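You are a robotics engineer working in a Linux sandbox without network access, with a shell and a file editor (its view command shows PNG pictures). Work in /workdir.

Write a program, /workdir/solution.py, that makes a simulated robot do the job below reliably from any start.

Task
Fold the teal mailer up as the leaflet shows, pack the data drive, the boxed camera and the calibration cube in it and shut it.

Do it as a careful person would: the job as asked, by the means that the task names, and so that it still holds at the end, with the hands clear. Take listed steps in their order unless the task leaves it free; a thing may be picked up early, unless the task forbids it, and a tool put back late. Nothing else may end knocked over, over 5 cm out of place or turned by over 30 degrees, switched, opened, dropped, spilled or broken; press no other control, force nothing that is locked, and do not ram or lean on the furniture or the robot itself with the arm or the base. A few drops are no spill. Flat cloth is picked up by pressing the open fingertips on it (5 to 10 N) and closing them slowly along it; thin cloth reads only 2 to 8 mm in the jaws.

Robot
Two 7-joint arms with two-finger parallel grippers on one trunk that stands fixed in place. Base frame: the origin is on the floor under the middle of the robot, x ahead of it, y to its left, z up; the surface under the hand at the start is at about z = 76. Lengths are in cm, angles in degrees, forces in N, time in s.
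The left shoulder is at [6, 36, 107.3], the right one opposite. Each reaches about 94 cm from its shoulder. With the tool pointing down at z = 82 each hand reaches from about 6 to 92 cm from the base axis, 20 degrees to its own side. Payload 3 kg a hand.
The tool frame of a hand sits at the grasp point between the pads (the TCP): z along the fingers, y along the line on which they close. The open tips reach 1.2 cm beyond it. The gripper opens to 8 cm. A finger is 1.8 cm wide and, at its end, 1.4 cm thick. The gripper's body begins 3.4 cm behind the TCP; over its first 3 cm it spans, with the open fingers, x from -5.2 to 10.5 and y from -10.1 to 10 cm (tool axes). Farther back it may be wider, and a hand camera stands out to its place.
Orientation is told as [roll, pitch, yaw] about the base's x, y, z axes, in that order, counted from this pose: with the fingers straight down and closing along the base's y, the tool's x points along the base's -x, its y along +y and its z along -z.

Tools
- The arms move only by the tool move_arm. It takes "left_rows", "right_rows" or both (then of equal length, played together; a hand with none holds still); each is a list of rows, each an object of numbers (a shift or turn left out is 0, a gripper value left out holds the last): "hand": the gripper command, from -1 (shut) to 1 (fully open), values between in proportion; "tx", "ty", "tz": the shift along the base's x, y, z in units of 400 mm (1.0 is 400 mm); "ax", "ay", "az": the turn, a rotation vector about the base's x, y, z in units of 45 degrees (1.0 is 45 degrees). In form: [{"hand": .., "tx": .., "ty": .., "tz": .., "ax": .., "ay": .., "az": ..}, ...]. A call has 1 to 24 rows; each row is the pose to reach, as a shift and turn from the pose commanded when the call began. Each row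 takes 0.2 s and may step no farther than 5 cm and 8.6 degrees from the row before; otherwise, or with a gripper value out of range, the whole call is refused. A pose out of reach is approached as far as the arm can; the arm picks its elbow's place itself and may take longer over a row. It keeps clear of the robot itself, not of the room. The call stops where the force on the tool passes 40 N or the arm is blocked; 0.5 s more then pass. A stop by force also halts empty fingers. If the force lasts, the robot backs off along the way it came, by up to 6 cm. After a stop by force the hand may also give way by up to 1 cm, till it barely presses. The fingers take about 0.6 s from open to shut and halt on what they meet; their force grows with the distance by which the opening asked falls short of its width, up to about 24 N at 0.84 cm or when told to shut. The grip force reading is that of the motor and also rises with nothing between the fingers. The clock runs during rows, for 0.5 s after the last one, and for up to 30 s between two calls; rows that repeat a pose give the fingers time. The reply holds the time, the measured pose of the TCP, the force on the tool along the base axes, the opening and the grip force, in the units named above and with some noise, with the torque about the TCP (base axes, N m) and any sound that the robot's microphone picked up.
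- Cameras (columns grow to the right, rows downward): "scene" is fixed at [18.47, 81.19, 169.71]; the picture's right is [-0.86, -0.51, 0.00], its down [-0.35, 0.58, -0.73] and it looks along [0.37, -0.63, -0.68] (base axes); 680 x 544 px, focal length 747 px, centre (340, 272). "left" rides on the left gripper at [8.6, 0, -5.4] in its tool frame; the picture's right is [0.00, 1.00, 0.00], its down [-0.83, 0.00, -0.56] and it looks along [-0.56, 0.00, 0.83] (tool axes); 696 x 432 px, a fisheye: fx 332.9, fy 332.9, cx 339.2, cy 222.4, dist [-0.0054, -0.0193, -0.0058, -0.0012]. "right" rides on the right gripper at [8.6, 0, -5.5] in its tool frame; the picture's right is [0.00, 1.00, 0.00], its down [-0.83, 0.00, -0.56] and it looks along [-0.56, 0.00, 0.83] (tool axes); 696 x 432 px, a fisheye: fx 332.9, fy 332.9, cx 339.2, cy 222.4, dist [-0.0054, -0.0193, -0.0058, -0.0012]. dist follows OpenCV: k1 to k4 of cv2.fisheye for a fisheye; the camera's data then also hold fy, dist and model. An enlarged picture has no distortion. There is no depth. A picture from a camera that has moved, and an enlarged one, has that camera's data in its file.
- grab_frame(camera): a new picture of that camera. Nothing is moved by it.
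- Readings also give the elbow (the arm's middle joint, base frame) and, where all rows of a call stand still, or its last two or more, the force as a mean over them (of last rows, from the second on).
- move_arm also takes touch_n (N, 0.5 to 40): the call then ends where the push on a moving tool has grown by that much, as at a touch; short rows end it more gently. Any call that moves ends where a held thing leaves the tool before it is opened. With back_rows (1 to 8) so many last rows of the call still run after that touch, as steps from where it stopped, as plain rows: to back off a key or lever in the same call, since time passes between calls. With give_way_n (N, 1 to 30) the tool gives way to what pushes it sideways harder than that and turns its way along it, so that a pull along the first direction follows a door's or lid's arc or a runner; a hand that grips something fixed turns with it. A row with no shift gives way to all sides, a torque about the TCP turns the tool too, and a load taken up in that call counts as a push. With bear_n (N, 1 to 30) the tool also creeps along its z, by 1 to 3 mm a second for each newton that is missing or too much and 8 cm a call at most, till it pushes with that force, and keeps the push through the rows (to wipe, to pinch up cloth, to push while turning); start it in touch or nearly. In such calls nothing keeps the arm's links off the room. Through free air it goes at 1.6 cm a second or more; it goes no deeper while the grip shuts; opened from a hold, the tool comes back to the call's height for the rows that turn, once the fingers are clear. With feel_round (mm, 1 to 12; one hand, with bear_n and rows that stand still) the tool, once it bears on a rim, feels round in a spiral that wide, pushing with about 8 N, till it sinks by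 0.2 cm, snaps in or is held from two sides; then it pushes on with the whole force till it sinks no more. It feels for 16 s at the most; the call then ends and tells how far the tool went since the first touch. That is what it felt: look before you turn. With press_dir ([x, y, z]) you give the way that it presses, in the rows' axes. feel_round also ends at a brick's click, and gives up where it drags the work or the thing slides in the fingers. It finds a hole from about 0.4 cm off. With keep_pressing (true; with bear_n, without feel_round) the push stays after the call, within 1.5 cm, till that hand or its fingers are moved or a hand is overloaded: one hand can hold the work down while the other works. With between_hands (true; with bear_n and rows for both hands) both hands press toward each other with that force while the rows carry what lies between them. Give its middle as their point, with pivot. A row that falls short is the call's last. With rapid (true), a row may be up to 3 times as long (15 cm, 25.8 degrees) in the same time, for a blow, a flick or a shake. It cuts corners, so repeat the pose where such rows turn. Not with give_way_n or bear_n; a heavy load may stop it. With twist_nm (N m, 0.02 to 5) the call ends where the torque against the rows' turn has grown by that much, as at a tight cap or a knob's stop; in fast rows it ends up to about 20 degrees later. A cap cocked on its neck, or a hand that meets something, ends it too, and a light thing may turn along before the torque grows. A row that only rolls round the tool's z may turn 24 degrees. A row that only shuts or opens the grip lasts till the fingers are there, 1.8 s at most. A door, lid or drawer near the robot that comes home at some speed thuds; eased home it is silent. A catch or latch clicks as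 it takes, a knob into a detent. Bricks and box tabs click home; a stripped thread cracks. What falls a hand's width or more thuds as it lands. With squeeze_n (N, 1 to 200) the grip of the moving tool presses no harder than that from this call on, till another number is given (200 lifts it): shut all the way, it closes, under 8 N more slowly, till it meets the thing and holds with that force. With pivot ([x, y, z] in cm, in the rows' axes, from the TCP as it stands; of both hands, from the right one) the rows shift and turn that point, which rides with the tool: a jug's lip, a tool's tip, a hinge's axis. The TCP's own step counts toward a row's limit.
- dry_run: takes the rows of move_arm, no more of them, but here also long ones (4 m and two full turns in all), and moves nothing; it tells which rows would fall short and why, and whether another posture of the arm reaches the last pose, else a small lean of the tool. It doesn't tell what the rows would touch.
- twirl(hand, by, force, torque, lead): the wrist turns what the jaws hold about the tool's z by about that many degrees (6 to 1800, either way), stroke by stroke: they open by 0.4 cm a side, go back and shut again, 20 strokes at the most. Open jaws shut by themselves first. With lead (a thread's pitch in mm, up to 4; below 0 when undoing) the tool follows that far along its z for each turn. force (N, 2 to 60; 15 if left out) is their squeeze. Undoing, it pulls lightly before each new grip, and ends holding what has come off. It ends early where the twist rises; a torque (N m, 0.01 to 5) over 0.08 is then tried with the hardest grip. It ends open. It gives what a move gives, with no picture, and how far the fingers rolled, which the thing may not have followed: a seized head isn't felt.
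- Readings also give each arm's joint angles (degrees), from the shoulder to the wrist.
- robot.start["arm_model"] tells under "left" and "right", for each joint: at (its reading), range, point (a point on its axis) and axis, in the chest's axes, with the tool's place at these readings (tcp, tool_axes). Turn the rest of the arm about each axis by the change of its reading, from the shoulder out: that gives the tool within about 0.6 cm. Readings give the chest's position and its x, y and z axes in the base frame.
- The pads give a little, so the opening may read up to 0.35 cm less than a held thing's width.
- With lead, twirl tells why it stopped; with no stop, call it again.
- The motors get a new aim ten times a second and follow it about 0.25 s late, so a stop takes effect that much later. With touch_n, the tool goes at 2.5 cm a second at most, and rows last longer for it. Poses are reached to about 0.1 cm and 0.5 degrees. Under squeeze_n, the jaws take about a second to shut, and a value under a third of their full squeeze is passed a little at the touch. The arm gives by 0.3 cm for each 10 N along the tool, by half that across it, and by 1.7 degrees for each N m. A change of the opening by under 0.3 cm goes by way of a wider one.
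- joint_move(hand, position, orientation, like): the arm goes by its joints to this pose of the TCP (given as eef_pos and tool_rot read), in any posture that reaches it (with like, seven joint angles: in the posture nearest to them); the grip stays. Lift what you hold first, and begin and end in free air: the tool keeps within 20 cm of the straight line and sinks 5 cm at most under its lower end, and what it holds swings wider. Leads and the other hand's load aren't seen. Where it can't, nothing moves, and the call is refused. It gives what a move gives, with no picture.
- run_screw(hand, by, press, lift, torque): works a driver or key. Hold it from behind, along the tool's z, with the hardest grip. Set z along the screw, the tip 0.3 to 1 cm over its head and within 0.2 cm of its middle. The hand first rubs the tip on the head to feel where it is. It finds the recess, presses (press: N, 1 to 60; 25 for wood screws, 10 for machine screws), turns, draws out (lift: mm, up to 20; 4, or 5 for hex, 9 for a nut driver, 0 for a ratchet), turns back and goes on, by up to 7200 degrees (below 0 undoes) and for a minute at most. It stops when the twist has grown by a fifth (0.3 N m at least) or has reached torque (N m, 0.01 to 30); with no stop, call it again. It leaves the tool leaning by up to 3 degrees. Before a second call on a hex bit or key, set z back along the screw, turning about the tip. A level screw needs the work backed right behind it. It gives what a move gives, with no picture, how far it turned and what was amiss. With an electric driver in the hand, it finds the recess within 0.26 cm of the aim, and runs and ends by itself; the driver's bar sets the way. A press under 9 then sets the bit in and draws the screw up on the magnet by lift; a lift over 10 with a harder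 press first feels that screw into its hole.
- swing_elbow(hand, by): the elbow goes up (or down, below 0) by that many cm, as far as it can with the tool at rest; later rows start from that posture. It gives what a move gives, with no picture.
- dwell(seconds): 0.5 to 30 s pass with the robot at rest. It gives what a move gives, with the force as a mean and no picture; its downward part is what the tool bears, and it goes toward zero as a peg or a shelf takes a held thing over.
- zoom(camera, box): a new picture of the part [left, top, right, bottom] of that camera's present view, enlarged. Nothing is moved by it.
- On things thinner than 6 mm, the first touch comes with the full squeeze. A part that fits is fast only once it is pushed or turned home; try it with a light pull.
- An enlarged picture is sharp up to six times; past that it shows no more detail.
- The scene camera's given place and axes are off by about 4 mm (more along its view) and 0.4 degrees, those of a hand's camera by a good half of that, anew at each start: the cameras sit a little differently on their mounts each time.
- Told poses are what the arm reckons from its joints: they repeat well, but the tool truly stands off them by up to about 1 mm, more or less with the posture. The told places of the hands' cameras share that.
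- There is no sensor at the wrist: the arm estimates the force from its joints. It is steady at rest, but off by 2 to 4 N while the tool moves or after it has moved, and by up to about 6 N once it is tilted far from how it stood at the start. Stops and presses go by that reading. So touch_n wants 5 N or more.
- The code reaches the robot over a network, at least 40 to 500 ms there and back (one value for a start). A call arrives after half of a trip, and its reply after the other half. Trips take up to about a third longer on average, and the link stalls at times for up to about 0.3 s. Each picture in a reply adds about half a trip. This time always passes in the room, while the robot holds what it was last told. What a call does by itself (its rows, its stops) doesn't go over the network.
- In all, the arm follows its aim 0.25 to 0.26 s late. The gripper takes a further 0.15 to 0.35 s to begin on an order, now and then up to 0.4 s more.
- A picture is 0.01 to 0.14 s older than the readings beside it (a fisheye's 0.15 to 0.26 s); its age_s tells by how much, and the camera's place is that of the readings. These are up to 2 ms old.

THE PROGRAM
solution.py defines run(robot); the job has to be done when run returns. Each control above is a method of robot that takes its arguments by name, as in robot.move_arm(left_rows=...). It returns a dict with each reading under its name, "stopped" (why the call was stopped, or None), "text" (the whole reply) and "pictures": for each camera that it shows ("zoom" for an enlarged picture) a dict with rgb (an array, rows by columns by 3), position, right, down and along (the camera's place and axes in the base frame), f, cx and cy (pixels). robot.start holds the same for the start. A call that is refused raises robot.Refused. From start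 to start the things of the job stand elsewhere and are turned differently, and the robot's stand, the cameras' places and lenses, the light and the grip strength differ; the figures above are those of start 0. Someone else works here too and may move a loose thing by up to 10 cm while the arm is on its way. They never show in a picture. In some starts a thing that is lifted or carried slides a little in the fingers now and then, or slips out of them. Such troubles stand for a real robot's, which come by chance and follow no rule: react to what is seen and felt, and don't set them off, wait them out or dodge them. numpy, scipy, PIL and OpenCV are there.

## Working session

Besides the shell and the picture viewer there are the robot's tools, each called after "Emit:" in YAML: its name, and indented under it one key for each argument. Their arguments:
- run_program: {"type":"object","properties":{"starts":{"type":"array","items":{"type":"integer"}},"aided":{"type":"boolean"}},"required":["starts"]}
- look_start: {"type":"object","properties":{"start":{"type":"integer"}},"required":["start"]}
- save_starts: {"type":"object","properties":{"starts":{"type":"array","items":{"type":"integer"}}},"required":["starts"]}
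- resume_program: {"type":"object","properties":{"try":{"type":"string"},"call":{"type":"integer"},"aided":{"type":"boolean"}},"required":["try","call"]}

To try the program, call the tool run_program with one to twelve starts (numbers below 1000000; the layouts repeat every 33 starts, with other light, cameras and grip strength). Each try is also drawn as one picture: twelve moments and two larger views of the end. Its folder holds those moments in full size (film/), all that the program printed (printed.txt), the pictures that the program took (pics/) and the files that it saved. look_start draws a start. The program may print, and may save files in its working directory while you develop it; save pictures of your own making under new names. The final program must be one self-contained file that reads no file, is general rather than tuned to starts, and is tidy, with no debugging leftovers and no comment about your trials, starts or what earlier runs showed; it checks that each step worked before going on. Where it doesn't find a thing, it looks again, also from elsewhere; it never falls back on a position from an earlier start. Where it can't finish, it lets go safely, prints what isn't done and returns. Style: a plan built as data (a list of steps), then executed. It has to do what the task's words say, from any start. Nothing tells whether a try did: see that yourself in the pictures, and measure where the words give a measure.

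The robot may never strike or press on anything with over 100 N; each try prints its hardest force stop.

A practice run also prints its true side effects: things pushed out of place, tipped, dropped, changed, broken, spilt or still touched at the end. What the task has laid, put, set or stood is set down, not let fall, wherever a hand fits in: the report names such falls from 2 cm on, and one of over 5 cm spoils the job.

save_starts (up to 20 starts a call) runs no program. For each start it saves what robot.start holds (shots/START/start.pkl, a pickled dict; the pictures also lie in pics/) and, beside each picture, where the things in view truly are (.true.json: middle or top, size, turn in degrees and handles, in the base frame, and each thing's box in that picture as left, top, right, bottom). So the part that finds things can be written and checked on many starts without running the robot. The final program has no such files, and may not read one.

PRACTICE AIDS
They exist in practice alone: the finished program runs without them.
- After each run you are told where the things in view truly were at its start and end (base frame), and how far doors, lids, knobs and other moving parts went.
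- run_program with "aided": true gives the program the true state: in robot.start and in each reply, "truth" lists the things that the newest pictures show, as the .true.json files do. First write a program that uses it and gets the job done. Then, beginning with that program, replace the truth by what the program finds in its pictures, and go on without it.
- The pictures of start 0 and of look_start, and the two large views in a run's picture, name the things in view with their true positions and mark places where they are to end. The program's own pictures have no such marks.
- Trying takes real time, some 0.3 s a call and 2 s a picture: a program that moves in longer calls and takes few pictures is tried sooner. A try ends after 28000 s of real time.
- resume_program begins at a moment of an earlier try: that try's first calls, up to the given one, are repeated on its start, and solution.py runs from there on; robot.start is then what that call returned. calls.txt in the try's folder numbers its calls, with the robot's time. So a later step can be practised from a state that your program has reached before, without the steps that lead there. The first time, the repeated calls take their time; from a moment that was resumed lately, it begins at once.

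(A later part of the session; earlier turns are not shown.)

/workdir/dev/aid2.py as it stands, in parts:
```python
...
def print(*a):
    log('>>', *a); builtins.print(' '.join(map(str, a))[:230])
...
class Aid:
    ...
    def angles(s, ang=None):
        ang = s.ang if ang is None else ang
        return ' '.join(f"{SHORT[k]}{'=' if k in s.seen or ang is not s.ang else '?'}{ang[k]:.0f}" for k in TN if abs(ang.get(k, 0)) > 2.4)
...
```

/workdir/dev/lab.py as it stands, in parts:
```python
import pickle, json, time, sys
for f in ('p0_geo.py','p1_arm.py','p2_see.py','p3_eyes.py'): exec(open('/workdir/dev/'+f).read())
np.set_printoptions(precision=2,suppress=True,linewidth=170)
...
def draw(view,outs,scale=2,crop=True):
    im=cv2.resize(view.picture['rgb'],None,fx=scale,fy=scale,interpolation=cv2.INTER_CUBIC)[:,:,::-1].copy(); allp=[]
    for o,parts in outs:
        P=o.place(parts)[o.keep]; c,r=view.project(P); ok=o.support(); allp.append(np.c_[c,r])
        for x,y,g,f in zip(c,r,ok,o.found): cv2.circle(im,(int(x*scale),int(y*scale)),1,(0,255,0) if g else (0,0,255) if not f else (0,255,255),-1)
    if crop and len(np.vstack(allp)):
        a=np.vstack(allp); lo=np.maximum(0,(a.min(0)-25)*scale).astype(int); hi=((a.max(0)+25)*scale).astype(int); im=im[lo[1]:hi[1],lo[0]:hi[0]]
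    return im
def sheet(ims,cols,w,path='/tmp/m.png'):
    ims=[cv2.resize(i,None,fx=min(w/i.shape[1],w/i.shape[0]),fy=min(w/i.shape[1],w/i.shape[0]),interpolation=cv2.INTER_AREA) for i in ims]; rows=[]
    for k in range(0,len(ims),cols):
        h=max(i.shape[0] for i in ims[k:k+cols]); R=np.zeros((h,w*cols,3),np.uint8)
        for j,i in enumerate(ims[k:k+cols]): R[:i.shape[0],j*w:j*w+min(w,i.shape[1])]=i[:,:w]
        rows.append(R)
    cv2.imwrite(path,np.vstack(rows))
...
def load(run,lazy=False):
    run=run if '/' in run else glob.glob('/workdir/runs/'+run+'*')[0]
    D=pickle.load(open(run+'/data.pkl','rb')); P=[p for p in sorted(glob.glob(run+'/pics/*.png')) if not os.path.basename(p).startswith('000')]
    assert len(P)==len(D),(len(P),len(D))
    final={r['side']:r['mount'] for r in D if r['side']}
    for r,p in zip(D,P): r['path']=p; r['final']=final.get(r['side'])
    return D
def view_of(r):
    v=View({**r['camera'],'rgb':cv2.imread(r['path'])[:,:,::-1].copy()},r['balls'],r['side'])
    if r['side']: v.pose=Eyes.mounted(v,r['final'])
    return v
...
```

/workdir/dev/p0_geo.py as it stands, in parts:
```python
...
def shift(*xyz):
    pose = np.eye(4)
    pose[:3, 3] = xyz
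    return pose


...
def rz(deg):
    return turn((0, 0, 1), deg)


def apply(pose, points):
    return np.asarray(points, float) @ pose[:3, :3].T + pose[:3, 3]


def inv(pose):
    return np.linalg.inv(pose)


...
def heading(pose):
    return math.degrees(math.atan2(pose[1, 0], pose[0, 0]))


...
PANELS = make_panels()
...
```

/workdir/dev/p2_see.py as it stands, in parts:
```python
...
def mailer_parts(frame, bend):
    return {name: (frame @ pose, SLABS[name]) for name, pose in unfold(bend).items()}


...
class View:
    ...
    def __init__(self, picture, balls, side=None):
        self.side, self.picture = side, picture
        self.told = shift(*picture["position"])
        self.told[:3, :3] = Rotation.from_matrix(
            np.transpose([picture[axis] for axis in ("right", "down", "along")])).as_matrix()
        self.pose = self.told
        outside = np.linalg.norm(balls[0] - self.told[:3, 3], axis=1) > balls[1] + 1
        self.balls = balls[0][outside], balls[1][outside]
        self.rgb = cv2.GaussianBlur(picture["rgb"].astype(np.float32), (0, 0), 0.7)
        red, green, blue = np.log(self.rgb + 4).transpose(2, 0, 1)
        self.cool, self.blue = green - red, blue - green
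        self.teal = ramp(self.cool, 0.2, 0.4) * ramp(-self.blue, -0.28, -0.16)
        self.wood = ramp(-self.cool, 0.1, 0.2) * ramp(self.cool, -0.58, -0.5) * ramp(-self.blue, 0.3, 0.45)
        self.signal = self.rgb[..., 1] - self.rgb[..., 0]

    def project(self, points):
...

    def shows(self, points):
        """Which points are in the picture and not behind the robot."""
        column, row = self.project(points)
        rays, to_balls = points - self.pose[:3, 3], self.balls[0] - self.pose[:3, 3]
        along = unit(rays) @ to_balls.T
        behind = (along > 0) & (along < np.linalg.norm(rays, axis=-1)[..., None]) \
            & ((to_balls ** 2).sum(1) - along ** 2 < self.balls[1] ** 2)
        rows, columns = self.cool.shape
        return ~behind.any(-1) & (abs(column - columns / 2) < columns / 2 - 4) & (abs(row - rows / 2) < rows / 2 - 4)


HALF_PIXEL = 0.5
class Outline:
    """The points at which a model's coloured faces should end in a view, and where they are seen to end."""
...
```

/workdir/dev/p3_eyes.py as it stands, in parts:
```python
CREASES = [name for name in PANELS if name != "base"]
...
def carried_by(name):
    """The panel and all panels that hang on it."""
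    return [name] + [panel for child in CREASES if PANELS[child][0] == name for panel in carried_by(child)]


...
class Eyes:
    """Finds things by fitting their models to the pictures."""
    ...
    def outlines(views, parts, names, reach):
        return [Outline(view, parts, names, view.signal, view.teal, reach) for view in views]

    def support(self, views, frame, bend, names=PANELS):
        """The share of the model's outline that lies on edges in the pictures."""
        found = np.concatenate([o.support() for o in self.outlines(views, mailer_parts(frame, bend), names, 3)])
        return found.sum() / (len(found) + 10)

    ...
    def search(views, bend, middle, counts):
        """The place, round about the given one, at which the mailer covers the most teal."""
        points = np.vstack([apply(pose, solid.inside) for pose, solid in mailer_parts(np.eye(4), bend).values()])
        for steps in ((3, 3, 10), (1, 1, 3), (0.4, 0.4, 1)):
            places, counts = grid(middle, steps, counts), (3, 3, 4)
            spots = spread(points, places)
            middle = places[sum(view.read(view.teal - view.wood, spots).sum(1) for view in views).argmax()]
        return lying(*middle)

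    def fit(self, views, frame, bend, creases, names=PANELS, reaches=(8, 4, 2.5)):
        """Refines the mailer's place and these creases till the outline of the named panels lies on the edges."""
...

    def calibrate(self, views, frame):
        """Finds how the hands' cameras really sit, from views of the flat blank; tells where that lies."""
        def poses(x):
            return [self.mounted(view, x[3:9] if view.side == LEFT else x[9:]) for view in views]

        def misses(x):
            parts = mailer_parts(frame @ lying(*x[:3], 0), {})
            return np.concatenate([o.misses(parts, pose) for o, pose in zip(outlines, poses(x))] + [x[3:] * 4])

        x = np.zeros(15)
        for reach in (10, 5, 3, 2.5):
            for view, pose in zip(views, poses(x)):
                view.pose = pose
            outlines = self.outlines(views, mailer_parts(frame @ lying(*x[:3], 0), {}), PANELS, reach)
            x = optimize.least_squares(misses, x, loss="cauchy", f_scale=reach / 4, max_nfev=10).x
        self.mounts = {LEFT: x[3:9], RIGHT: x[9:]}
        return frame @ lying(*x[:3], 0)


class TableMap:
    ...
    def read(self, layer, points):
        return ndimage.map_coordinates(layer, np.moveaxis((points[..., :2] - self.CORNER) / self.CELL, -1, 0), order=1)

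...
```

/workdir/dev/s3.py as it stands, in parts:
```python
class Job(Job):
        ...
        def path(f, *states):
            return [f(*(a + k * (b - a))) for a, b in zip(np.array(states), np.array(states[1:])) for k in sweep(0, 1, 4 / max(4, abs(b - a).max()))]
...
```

View /tmp/m.png

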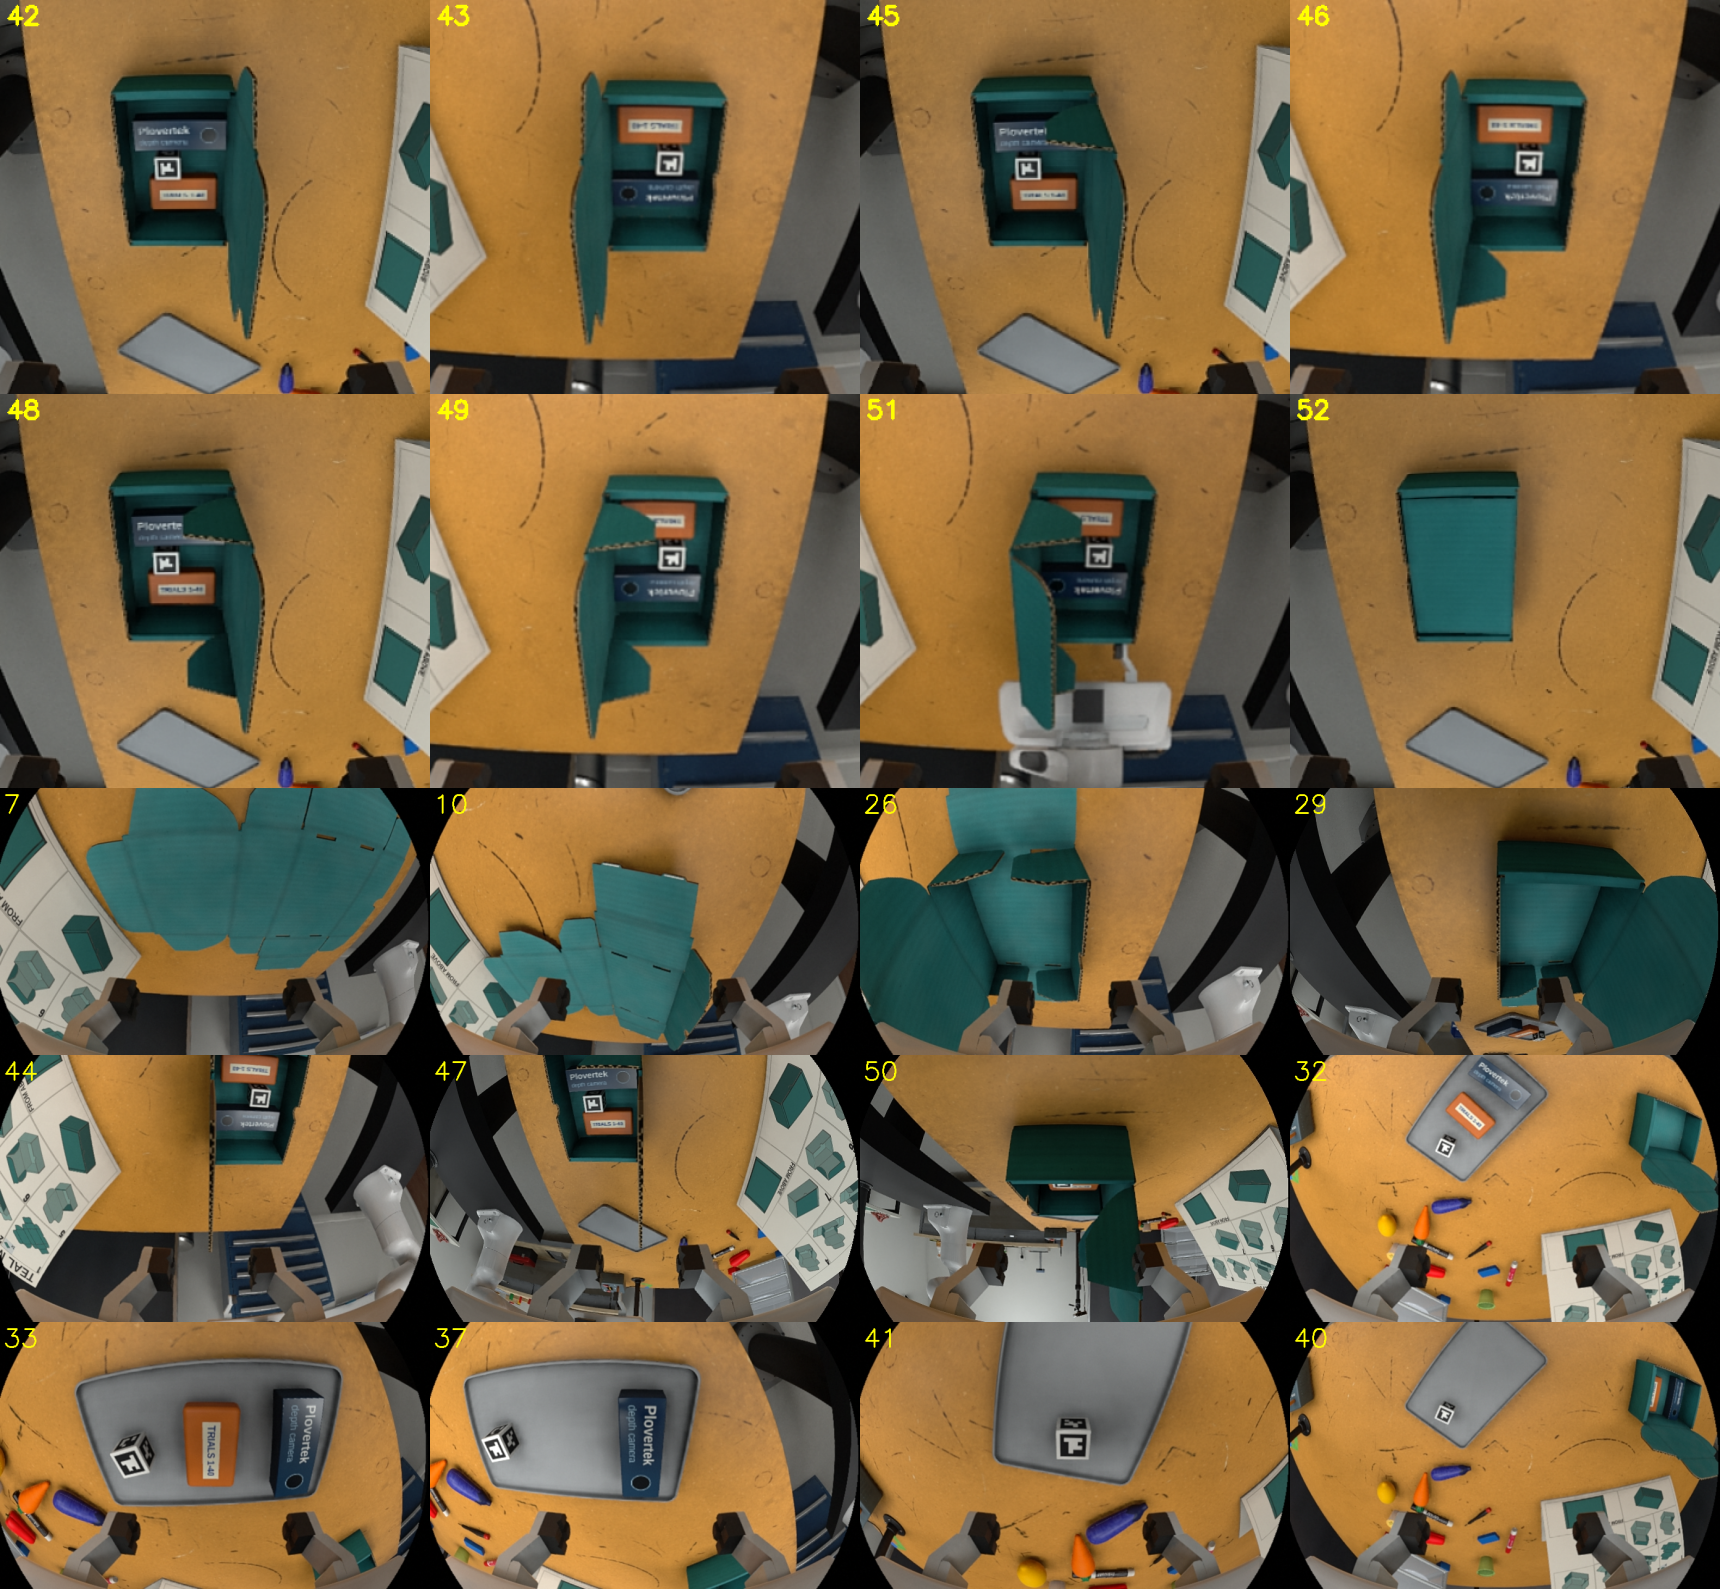

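```bash
cd /workdir/dev; python - <<'EOF'
p=open('p2_see.py').read()
p=p.replace('''    def shows(self, points):''','''    def silhouette(self, parts):
        """The pixels that these parts cover."""
        mask = np.zeros(self.cool.shape, np.uint8)
        for pose, solid in parts.values():
            column, row = self.project(apply(pose, solid.points))
            for face in np.stack([column - HALF_PIXEL, row - HALF_PIXEL], -1).reshape(-1, 2, 2).transpose(1, 0, 2):
                cv2.fillPoly(mask, [(face * 8).astype(np.int32)], 1, shift=3)
        return mask

    def shows(self, points):''')
open('p2_see.py','w').write(p)
p=open('p3_eyes.py').read()
p=p.replace('''    def calibrate(self''','''    def merit(self, views, frame, bend, names):
        """How well the mailer in this state covers the teal, and the named panels lie on edges."""
        parts = mailer_parts(frame, bend)
        cover = sum(cv2.sumElems(view.mailer * view.silhouette(parts))[0] for view in views)
        return cover / 25 + sum((o.found * np.exp(-(o.offset / 2.5) ** 2) - 0.4).sum()
                                for o in self.outlines(views, parts, names, 4))

    def scan(self, views, frame, bend, name):
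        """The angle of one crease that agrees best with the pictures."""
        def best(angles):
            return max(angles, key=lambda angle: self.merit(views, frame, {**bend, name: angle}, carried_by(name)))

        rough = best(np.arange(-16, 125, 4.0))
        return best(rough + np.arange(-3, 3.1))

    def measure(self, views, frame, bend, creases):
        """The mailer's place and creases; the listed creases may be anywhere, the others near their last angles."""
        moved = {panel for name in creases for panel in carried_by(name)}
        steady = [name for name in PANELS if name not in moved]
        found = self.search(views, bend, (*frame[:2, 3], heading(frame)), (4, 4, 3))
        places = [self.fit(views, start, bend, [], steady, (14, 8, 4))[0] for start in (frame, found)]
        frame, bend = max(places, key=lambda place: self.merit(views, place, bend, steady)), dict(bend)
        for name in creases:
            bend[name] = self.scan(views, frame, bend, name)
        loose = [name for name in CREASES if name in creases or name in ("front", "back")]
        return self.fit(views, frame, bend, loose, reaches=(5, 3, 2.5))

    def calibrate(self''')
p=p.replace("view.read(view.teal - view.wood, spots)","view.read(view.mailer, spots)")
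open('p3_eyes.py','w').write(p)
p=open('p2_see.py').read()
p=p.replace("        self.signal = self.rgb","        self.mailer = self.teal - self.wood\n        self.signal = self.rgb")
open('p2_see.py','w').write(p)
EOF
cat > tm.py <<'EOF'
exec(open('/workdir/dev/lab.py').read())
from multiprocessing import Pool
SH={k:(k[0].upper() if isinstance(k,str) else 'LR'[k[1]<0]+''.join(w[0] for w in k[0].split())) for k in CREASES}; SH['lid']='Lid'
def groups(D):
    G=[]
    for i,r in enumerate(D):
        if r['by'][1]!='look': continue
        if G and G[-1][-1]==i-1 and D[i-1]['n']==r['n']-1: G[-1].append(i)
        else: G.append([i])
    return G
def true_ang(D,i):
    a={**dict.fromkeys(CREASES,0.),**D[i]['ang']}
    for k in a:
        if 'ear' in k[0] and a[k]>110:
            a[k]=next((r['ang'][k] for r in D[i:] if r['ang'].get(k,999)<110),91)
    return a
def one(job):
    run,g,mode=job; D=load(run); r=D[g[-1]]; V=[view_of(D[i]) for i in g]; E=Eyes(None,None); F,B=r['belief']; T=true_ang(D,g[-1]); cre=r.get('creases',())
    prev=[x for x in groups(D) if x[-1]<g[0]]; P=true_ang(D,prev[-1][-1]) if prev else dict.fromkeys(CREASES,0.)
    B={k:(P[k] if B[k]>110 else B[k]) for k in B}
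    rng=np.random.default_rng(g[0])
    if 'side wall' in r['step'] and r['by'][0]=='carry_out': s=1 if 'left' in r['step'] else -1; cre=[('outer',s),('top',s),('inner',s)]
    if mode=='stale': B={**B,**{k:P[k] for k in cre}}
    if mode=='moved': F=shift(*rng.uniform(-7,7,2),0)@F@rz(rng.uniform(-20,20))
    t=time.time(); F2,B2=E.measure(V,F,B,cre); d=inv(r['frame'])@F2
    e=' '.join(f"{SH[k]}{T[k]:.0f}{B2[k]-T[k]:+.1f}" for k in CREASES if k in cre or k in('front','back') or abs(B2[k]-T[k])>8)
    bad=max(abs(d[0,3]),abs(d[1,3]))>.25 or abs(heading(d))>.9 or any(abs(B2[k]-T[k])>(4 if k not in('back','lid') else 1.5) for k in set(cre)|{'front','back'})
    return bad,f"{run[-7:]} {g} {r['step'][:22]:22} d{d[0,3]:.2f},{d[1,3]:.2f},{heading(d):.1f} {e} sup{E.support(V,F2,B2):.2f} {time.time()-t:.1f}s"+(' <<<' if bad else '')
if __name__=='__main__':
    mode,show=sys.argv[1:3]; J=[(run,g,mode) for run in sys.argv[3:] for g in groups(load(run))]
    with Pool(2) as p: R=p.map(one,J,1)
    for bad,s in R:
        if bad or show=='all': print(s)
    print(sum(b for b,_ in R),'of',len(R))
EOF
OMP_NUM_THREADS=1 python tm.py asis all 061_start15
```

```text
start15 [8, 9] break the creases of t d-0.50,0.12,-0.4 F48+18.6 B29-21.7 sup0.80 1.5s <<<
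start15 [11] stand the front wall u d-0.00,0.05,-0.3 F85-1.0 B28+0.3 sup0.88 0.5s
start15 [12] stand the back wall up d-0.17,0.07,-0.3 F83-0.5 B88+1.2 Rbe-14+14.0 sup0.75 0.7s
start15 [13, 14] fold the right back ea d-0.16,0.11,-0.3 F83-0.3 B88-0.2 Lbe-14+13.7 sup0.82 0.5s
start15 [16] fold the right back ea d-0.06,0.18,-0.4 F82-0.6 B77-0.7 Rbe90-1.0 sup0.90 0.6s
start15 [17] fold the right front e d-0.10,0.20,-0.3 F81-0.5 B77-0.4 Rfe93-1.2 sup0.88 0.6s
start15 [18, 19] fold the left back ear d-0.03,0.06,-0.7 F81-0.5 B77-0.3 sup0.91 0.5s
start15 [21] fold the left back ear d-0.12,0.01,-0.6 F82-0.2 B75-0.6 Lbe92-1.1 sup0.86 0.7s
start15 [22] fold the left front ea d-0.18,0.06,-0.1 F79-0.2 B75-0.5 Lfe94-0.6 sup0.86 0.6s
start15 [23] bring the back wall up d-0.17,0.03,-0.2 F79-0.2 B89+0.3 sup0.80 0.5s
start15 [24, 25] fold the left side wal d-0.07,0.09,-0.2 F79-0.2 B89-0.2 sup0.84 0.5s
start15 [27, 28] fold the left side wal d-0.06,0.12,-0.6 F88-0.3 B86-0.8 Lo90+1.3 Lt88-58.7 Li92-75.0 sup0.73 1.3s <<<
start15 [30, 31] fold the right side wa d-0.07,0.11,-0.2 F88-0.4 B86-0.2 Ro90+0.4 Rt88-50.8 Ri92-82.9 sup0.76 1.2s <<<
start15 [34, 35] pack the data drive    d-0.05,0.09,-0.3 F88-0.6 B86-0.0 sup0.75 0.5s
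start15 [38, 39] pack the boxed camera  d-0.03,0.07,-0.3 F88-0.8 B86-0.1 sup0.74 0.5s
start15 [42, 43] pack the calibration c d-0.03,0.09,-0.3 F88-0.9 B86-0.0 sup0.72 0.6s
start15 [45, 46] fold the left wing in  d-0.08,0.08,0.2 F88-0.7 B86+0.1 Lw91-0.1 sup0.72 0.7s
start15 [48, 49] fold the right wing in d-0.16,0.12,-0.1 F88-0.1 B86-0.2 Rw91-0.2 sup0.80 0.7s
start15 [51] bend the tuck          d-0.13,0.19,-0.6 F88-0.7 B86-0.4 T39-0.6 sup0.83 0.4s
start15 [52, 53] shut the lid with the  d-0.12,0.19,-0.1 F88+1.8 B91+0.8 Lid91-3.1 T88+63.3 sup0.91 1.1s <<<
4 of 20
```

```bash
cd /workdir/dev; cat > /tmp/a.py <<'EOF'
import sys; sys.path.insert(0,'/workdir/dev')
from tm import *
D=load('061_start15'); E=Eyes(None,None); ims=[]
def show(V,F,B):
    parts=mailer_parts(F,B)
    for v in V: ims.append(draw(v,[(Outline(v,parts,PANELS,v.signal,v.teal,4),parts)]))
def prof(V,F,B,name,A):
    for a in A:
        parts=mailer_parts(F,{**B,name:a}); O=E.outlines(V,parts,carried_by(name),4)
        print(name,a,round(sum(cv2.sumElems(v.mailer*v.silhouette(parts))[0] for v in V)/25),sum(len(o.found) for o in O),round(sum((o.found*np.exp(-(o.offset/2.5)**2)-.4).sum() for o in O)),end=' | ')
    print()
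V=[view_of(D[i]) for i in (8,9)]; F=D[9]['frame']; B=true_ang(D,9); show(V,F,B)
prof(V,F,B,'back',range(0,50,6)); prof(V,F,B,'front',range(24,90,6))
V=[view_of(D[i]) for i in (27,28)]; F=D[28]['frame']; B=true_ang(D,28); show(V,F,B)
prof(V,F,B,('top',1),range(0,120,11))
F2,B2=E.measure(V,F,B,[('outer',1),('top',1),('inner',1)]); show(V,F2,B2)
sheet(ims,3,600)
EOF
python /tmp/a.py
```

```text
back 0 3230 408 -30 | back 6 3294 420 38 | back 12 3279 440 -53 | back 18 3250 456 -85 | back 24 3223 458 -103 | back 30 3188 439 -104 | back 36 3144 388 -96 | back 42 3068 375 -101 | back 48 2949 329 -96 | 
front 24 3105 261 -101 | front 30 3116 202 -76 | front 36 3135 148 -53 | front 42 3160 148 -51 | front 48 3193 146 -49 | front 54 3230 133 -33 | front 60 3272 123 14 | front 66 3294 120 -17 | front 72 3259 118 -43 | front 78 3205 121 -45 | front 84 3146 121 -42 | 
('top', 1) 0 1595 39 -3 | ('top', 1) 11 1597 41 3 | ('top', 1) 22 1598 20 10 | ('top', 1) 33 1600 23 11 | ('top', 1) 44 1600 44 20 | ('top', 1) 55 1600 25 12 | ('top', 1) 66 1600 23 11 | ('top', 1) 77 1600 22 10 | ('top', 1) 88 1600 22 9 | ('top', 1) 99 1592 42 7 | ('top', 1) 110 1567 50 -3 | 
```

View /tmp/m.png

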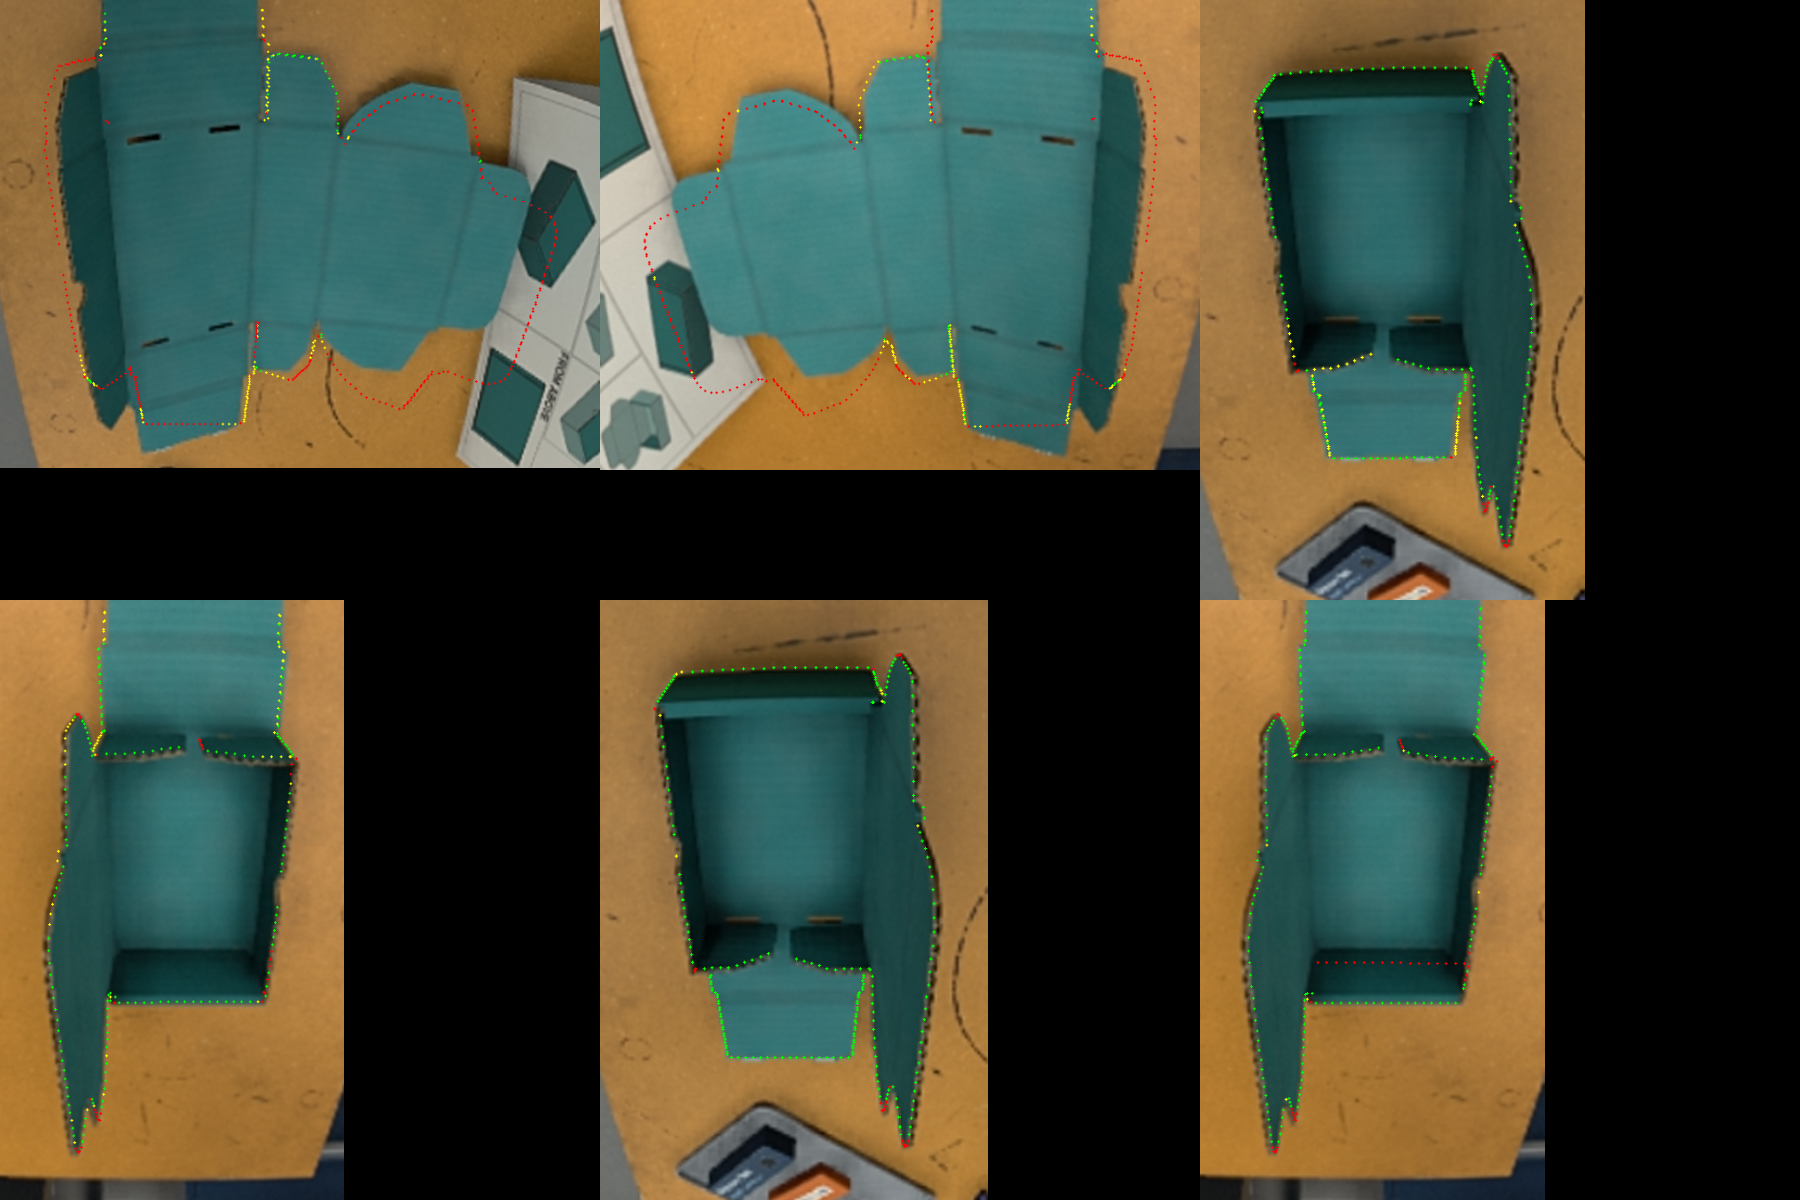

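```bash
cd /workdir/runs; for r in 060_start2 061_start1 061_start6 061_start15; do echo $r; sed -n '/ drag /,/front_wall/p' $r/log.txt | head -16 | grep -v '^---' | cut -c1-170 | sed 's/q6:[0-9]*//g' | awk 'NR>=4' ; done | head -60
```

```text
060_start2
#47 100s drag R[-6.5 -2.5 5.1] F[-1 0 -0] g7.98  | F=50 B=28 | d0.83,-0.06,0.6
#48 101s drag R[-6.3 -2.6 6.7] F[0 0 -1] g7.98  | F=50 B=28 | d0.83,-0.06,0.6
#49 102s drag R[-6.3 -2.6 12.6] F[-1 0 -1] g7.98  | F=50 B=28 | d0.83,-0.06,0.6
#50 104s drag R[-2.1 -27.2 23.1] F[-1 0 -0] g7.98  | F?50 B?28 | d0.83,-0.07,0.6
#51 106s look L[3 11.5 37.8] F[-0 1 -0] g8.01  R[ 2.9 -11.5 37.9] F[-2 1 1] g7.98  | F?50 B?28 | d0.80,-0.05,0.6
===== stand the front wall up
#54 110s press R[-0.1 -20.4 14.4] F[-0 1 2] g7.98  | F=50 B=28 | d0.04,-0.02,-0.1
#55 111s press R[-0.1 -20.4 14.4] F[-1 1 1] g7.98  | F=50 B=28 | d0.04,-0.02,-0.1
#57 113s press R[-0.1 -18.3  2.3] F[-0 -0 1] g7.98  | F=50 B=28 | d0.04,-0.02,-0.1
#58 114s press R[-0 -18.3  1.7] F[-1 -0 1] g7.98  | F=50 B=28 | d0.06,-0.02,-0.1 STOP stopped in row 5 (right hand): the force on the tool changed by as much as was 
#59 116s press R[-0 -18.3  1.7] F[-5 -5 21] g7.95  | F=50 B=28 | d0.06,-0.02,-0.1
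#60 120s front_wall joint L[2.3 11.6 37.8] F[1 1 -0] g8.01  R[-0 -18.3  1.7] F[-5 -4 20] g7.95  | F=50 B=28 | d0.06,-0.02,-0.1
061_start1
#47 92s drag L[-5.6 2.6 4.9] F[2 -1 -1] g7.96  | F=49 B=30 | d1.80,0.20,-1.0 tilt7
#48 93s drag L[-5.5 2.6 7 ] F[2 -1 -2] g7.96  | F=49 B=30 | d1.75,0.20,-1.3
#49 94s drag L[-5.6 2.6 12.9] F[2 -1 -2] g7.96  | F=49 B=30 | d1.75,0.20,-1.3
#50 96s drag L[1 27.2 23.2] F[3 -2 -1] g7.96  | F?49 B?30 | d1.75,0.20,-1.3
#51 98s look L[3 11.5 37.8] F[1 -2 -1] g7.96  R[ 3 -11.5 37.9] F[1 0 -2] g7.99  | F?49 B?30 | d1.75,0.20,-1.5
===== stand the front wall up
#54 101s press R[-0 -20.4 14.4] F[-0 -0 -0] g7.99  | F=49 B=30 | d-0.01,0.01,0.3
#55 102s press R[-0 -20.4 14.5] F[-0 -0 0] g7.99  | F=49 B=30 | d-0.01,0.01,0.3
#57 103s press R[ 0 -18.4  2.4] F[-1 -0 1] g7.99  | F=49 B=30 | d-0.01,0.01,0.3
#58 105s press R[-0 -18.4  1.6] F[-1 -2 1] g7.99  | F=49 B=30 | d-0.02,0.01,0.3 STOP stopped in row 5 (right hand): the force on the tool changed by as much as was a
#59 106s press R[-0 -18.4  1.5] F[-4 -7 20] g7.99  | F=49 B=30 | d-0.02,0.01,0.3
#60 108s front_wall joint L[0.9 11.3 37.9] F[1 -2 -2] g7.96  R[-0 -18.4  1.5] F[-4 -7 21] g7.99  | F=49 B=30 | d-0.02,0.01,0.3
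061_start6
#47 98s drag L[-5.6 2.6 4.9] F[-0 2 1] g7.99  | F=49 B=30 | d1.80,0.10,0.0 tilt13
#48 99s drag L[-5.6 2.6 6.9] F[0 1 -0] g7.99  | F=49 B=30 | d2.00,0.10,0.0 tilt20
#49 100s drag L[-5.6 2.6 12.9] F[-0 1 0] g7.99  | F=49 B=30 | d2.00,0.10,0.0 tilt20
#50 102s drag L[-2 27.2 23.3] F[-2 3 0] g7.99  | F?49 B?30 | d2.00,0.10,0.0 tilt20
#51 105s look L[3 11.5 37.9] F[-0 2 0] g7.99  R[ 3.1 -11.6 37.9] F[-0 -0 1] g7.99  | F=49 B?30 | d2.00,0.10,0.0 tilt20
===== stand the front wall up
#54 107s press joint R[ 1 -11.6 37.9] F[-1 0 1] g7.99  | F=49 B?30 | d0.00,0.00,0.0 tilt20
#55 109s press R[-0 -20.3 14.4] F[0 1 1] g7.99  | F=49 B=30 | d0.00,0.00,0.0 tilt20
#56 110s press R[-0 -20.3 14.4] F[0 -0 -0] g7.99  | F=49 B=30 | d0.00,0.00,0.0 tilt20
#58 112s press R[-0.1 -18.3  2.4] F[0 0 2] g7.99  | F=49 B=29 | d-0.20,0.10,0.0 tilt1
#59 113s press R[-0 -18.4  1.7] F[-0 -1 2] g7.99  | F=49 B=29 | d-0.24,0.11,0.2 STOP stopped in row 5 (right hand): the force on the tool changed by as much as was a
#60 114s press R[-0 -18.3  1.6] F[-6 -4 20] g7.99  | F=49 B=29 | d-0.24,0.11,0.2
061_start15
#47 93s drag L[-5.7 2.6 5 ] F[-1 0 -0] g8.01  | F=48 B=29 | d1.94,-0.14,1.0 tilt13
#48 94s drag L[-5.7 2.6 6.9] F[-1 -0 -3] g8.01  | F=48 B=29 | d2.24,-0.14,1.0 tilt22
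#49 95s drag L[-5.7 2.6 13 ] F[-1 1 -2] g8.01  | F=48 B=29 | d2.24,-0.14,1.0 tilt22
#50 97s drag L[-0.2 27.2 23.2] F[-1 0 -2] g8.01  | F?48 B?29 | d2.24,-0.14,1.0 tilt22
#51 99s look L[3 11.5 37.9] F[-1 -0 -1] g8.01  R[ 3.1 -11.5 37.8] F[-0 1 -1] g8.01  | F=48 B?29 | d2.24,-0.14,1.0 tilt22
===== stand the front wall up
#54 102s press joint R[ 0.6 -11.3 37.8] F[-0 -0 -2] g8.01  | F=48 B?29 | d-0.00,-0.00,0.0 tilt22
#55 104s press R[-0.1 -20.4 14.4] F[-1 1 2] g8.01  | F=48 B=29 | d-0.00,-0.00,0.0 tilt22
#56 105s press R[-0 -20.4 14.5] F[0 -0 0] g8.01  | F=48 B=29 | d-0.00,-0.00,0.0 tilt22
#58 106s press R[ 0 -18.4  2.5] F[0 -0 -0] g8.01  | F=48 B=29 | d-0.30,0.11,0.0 tilt1
#59 108s press R[ 0 -18.5  1.7] F[-0 -0 2] g8.01  | F=48 B=29 | d-0.34,0.14,0.4 STOP stopped in row 5 (right hand): the force on the tool changed by as much as was a
#60 109s press R[ 0 -18.5  1.6] F[-6 -4 21] g8.01  | F=48 B=29 | d-0.34,0.14,0.4
```

```bash
cd /workdir/runs; for r in 060_start2 061_start1 061_start6; do echo $r; grep -E '^#(3[89]|4[0-7]) ' $r/log.txt | cut -c1-170 | sed 's/q6:[0-9]*//g'; done
```

```text
060_start2
#38 79s tip_base dwell L[14.5 4.9 1.8] F[-2 2 24] g8.01  | F=4 B=61 | d3.17,0.03,0.1 tilt61
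#39 82s tip_base L[14.5 4.9 1.8] F[-2 2 25] g8.01  R[-4 -2.5 12.5] F[6 4 -0] g0.30  | F=28 B=42 | d1.66,-0.05,0.1 tilt42
#40 83s tip_base L[14.2 5  2.3] F[-0 1 -1] g8.01  | F=29 B=43 | d1.36,-0.02,0.1 tilt43
#41 84s tip_base L[14.2 5  3.2] F[1 1 -1] g8.01  | F=29 B=43 | d1.36,-0.02,0.1 tilt43
#42 87s tip_base L[-2 27.1 23.2] F[-0 0 -1] g8.01  | F=29 B=43 | d1.36,-0.02,0.1 tilt43
#43 91s tip_base R[-6.2 -2.5 5.1] F[-2 -1 10] g0.27  | F=89 B=28 | d-0.52,-0.07,0.1
#44 92s drag R[-6.2 -2.5 5.1] F[-1 -1 6] g0.27  | F=89 B=28 | d-0.55,-0.05,0.2
#45 95s drag L[-2 27.2 23.2] F[0 1 -2] g8.01  R[-6.3 -2.5 5.1] F[0 -1 4] g0.27  | F=89 B=28 | d-0.55,-0.10,-0.2
#46 96s drag R[-6.3 -2.5 5.1] F[-0 -2 11] g0.27  | F=89 B=28 | d-0.56,-0.10,-0.4
#47 100s drag R[-6.5 -2.5 5.1] F[-1 0 -0] g7.98  | F=50 B=28 | d0.83,-0.06,0.6
061_start1
#38 76s tip_base dwell R[14.2 -4.7 1.7] F[1 -2 24] g7.99  | B=65 | d3.38,0.18,-0.2 tilt66
#39 78s tip_base L[-3.5 2.6 13 ] F[2 -1 3] g0.29  R[14.2 -4.7 1.7] F[1 -2 24] g7.99  | F=26 B=46 | d1.85,0.21,-0.2 tilt47
#40 79s tip_base R[14.1 -4.9 2.3] F[-1 -1 -1] g7.99  | F=26 B=46 | d1.94,0.26,-0.2 tilt46
#41 80s tip_base R[14.1 -4.8 3.3] F[1 0 -0] g7.99  | F=26 B=46 | d1.94,0.26,0.8 tilt46
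#42 82s tip_base R[15.3 -27.2 23.2] F[-0 0 0] g7.99  | F=26 B=46 | d1.94,0.26,0.8 tilt46
#43 86s tip_base L[-5.6 2.6 5 ] F[1 -1 2] g0.29  | F=89 B=31 | d0.26,0.33,0.7
#44 87s drag L[-5.5 2.6 5.3] F[1 -1 1] g0.29  | F=87 B=31 | d0.27,0.31,0.8 tilt2
#45 90s drag L[-5.6 2.6 5.2] F[2 -2 1] g0.29  R[ 1 -27.2 23.2] F[-1 0 1] g7.99  | F=88 B=30 | d0.20,0.20,0.0 tilt1
#46 91s drag L[-5.6 2.6 5 ] F[1 -1 1] g0.29  | F=89 B=30 | d0.18,0.22,-0.0
#47 92s drag L[-5.6 2.6 4.9] F[2 -1 -1] g7.96  | F=49 B=30 | d1.80,0.20,-1.0 tilt7
061_start6
#38 81s tip_base dwell R[14.6 -4.9 1.8] F[2 -2 24] g7.97  | B=64 | d3.48,0.12,-0.5 tilt64
#39 83s tip_base L[-3.5 2.6 13 ] F[-2 -1 3] g0.29  R[14.6 -4.9 1.8] F[2 -1 24] g7.97  | F=26 B=46 | d1.97,0.14,-0.5 tilt46
#40 84s tip_base R[14.2 -4.9 2.4] F[-0 -1 1] g7.99  | F=26 B=45 | d1.97,0.14,-0.5 tilt46
#41 85s tip_base R[14.1 -4.9 3.5] F[-0 -1 2] g7.99  | F=27 B=45 | d1.97,0.14,-0.5 tilt46
#42 88s tip_base R[ 2.3 -27.2 23.2] F[0 1 1] g7.99  | F=27 B=45 | d2.07,0.13,-0.5 tilt45
#43 92s tip_base L[-5.6 2.6 5.1] F[-2 2 11] g0.29  | F=89 B=30 | d0.14,0.16,0.1
#44 93s drag L[-5.6 2.6 5.3] F[0 1 3] g0.29  | F=88 B=30 | d0.17,0.18,-0.5 tilt1
#45 96s drag L[-5.5 2.6 5.3] F[-0 1 3] g0.29  R[-2 -27.2 23.2] F[-0 -0 1] g7.99  | F=88 B=30 | d0.20,0.20,0.0 tilt1
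#46 97s drag L[-5.6 2.6 5 ] F[-1 2 5] g0.29  | F=89 B=30 | d0.16,0.16,0.3
#47 98s drag L[-5.6 2.6 4.9] F[-0 2 1] g7.99  | F=49 B=30 | d1.80,0.10,0.0 tilt13
```

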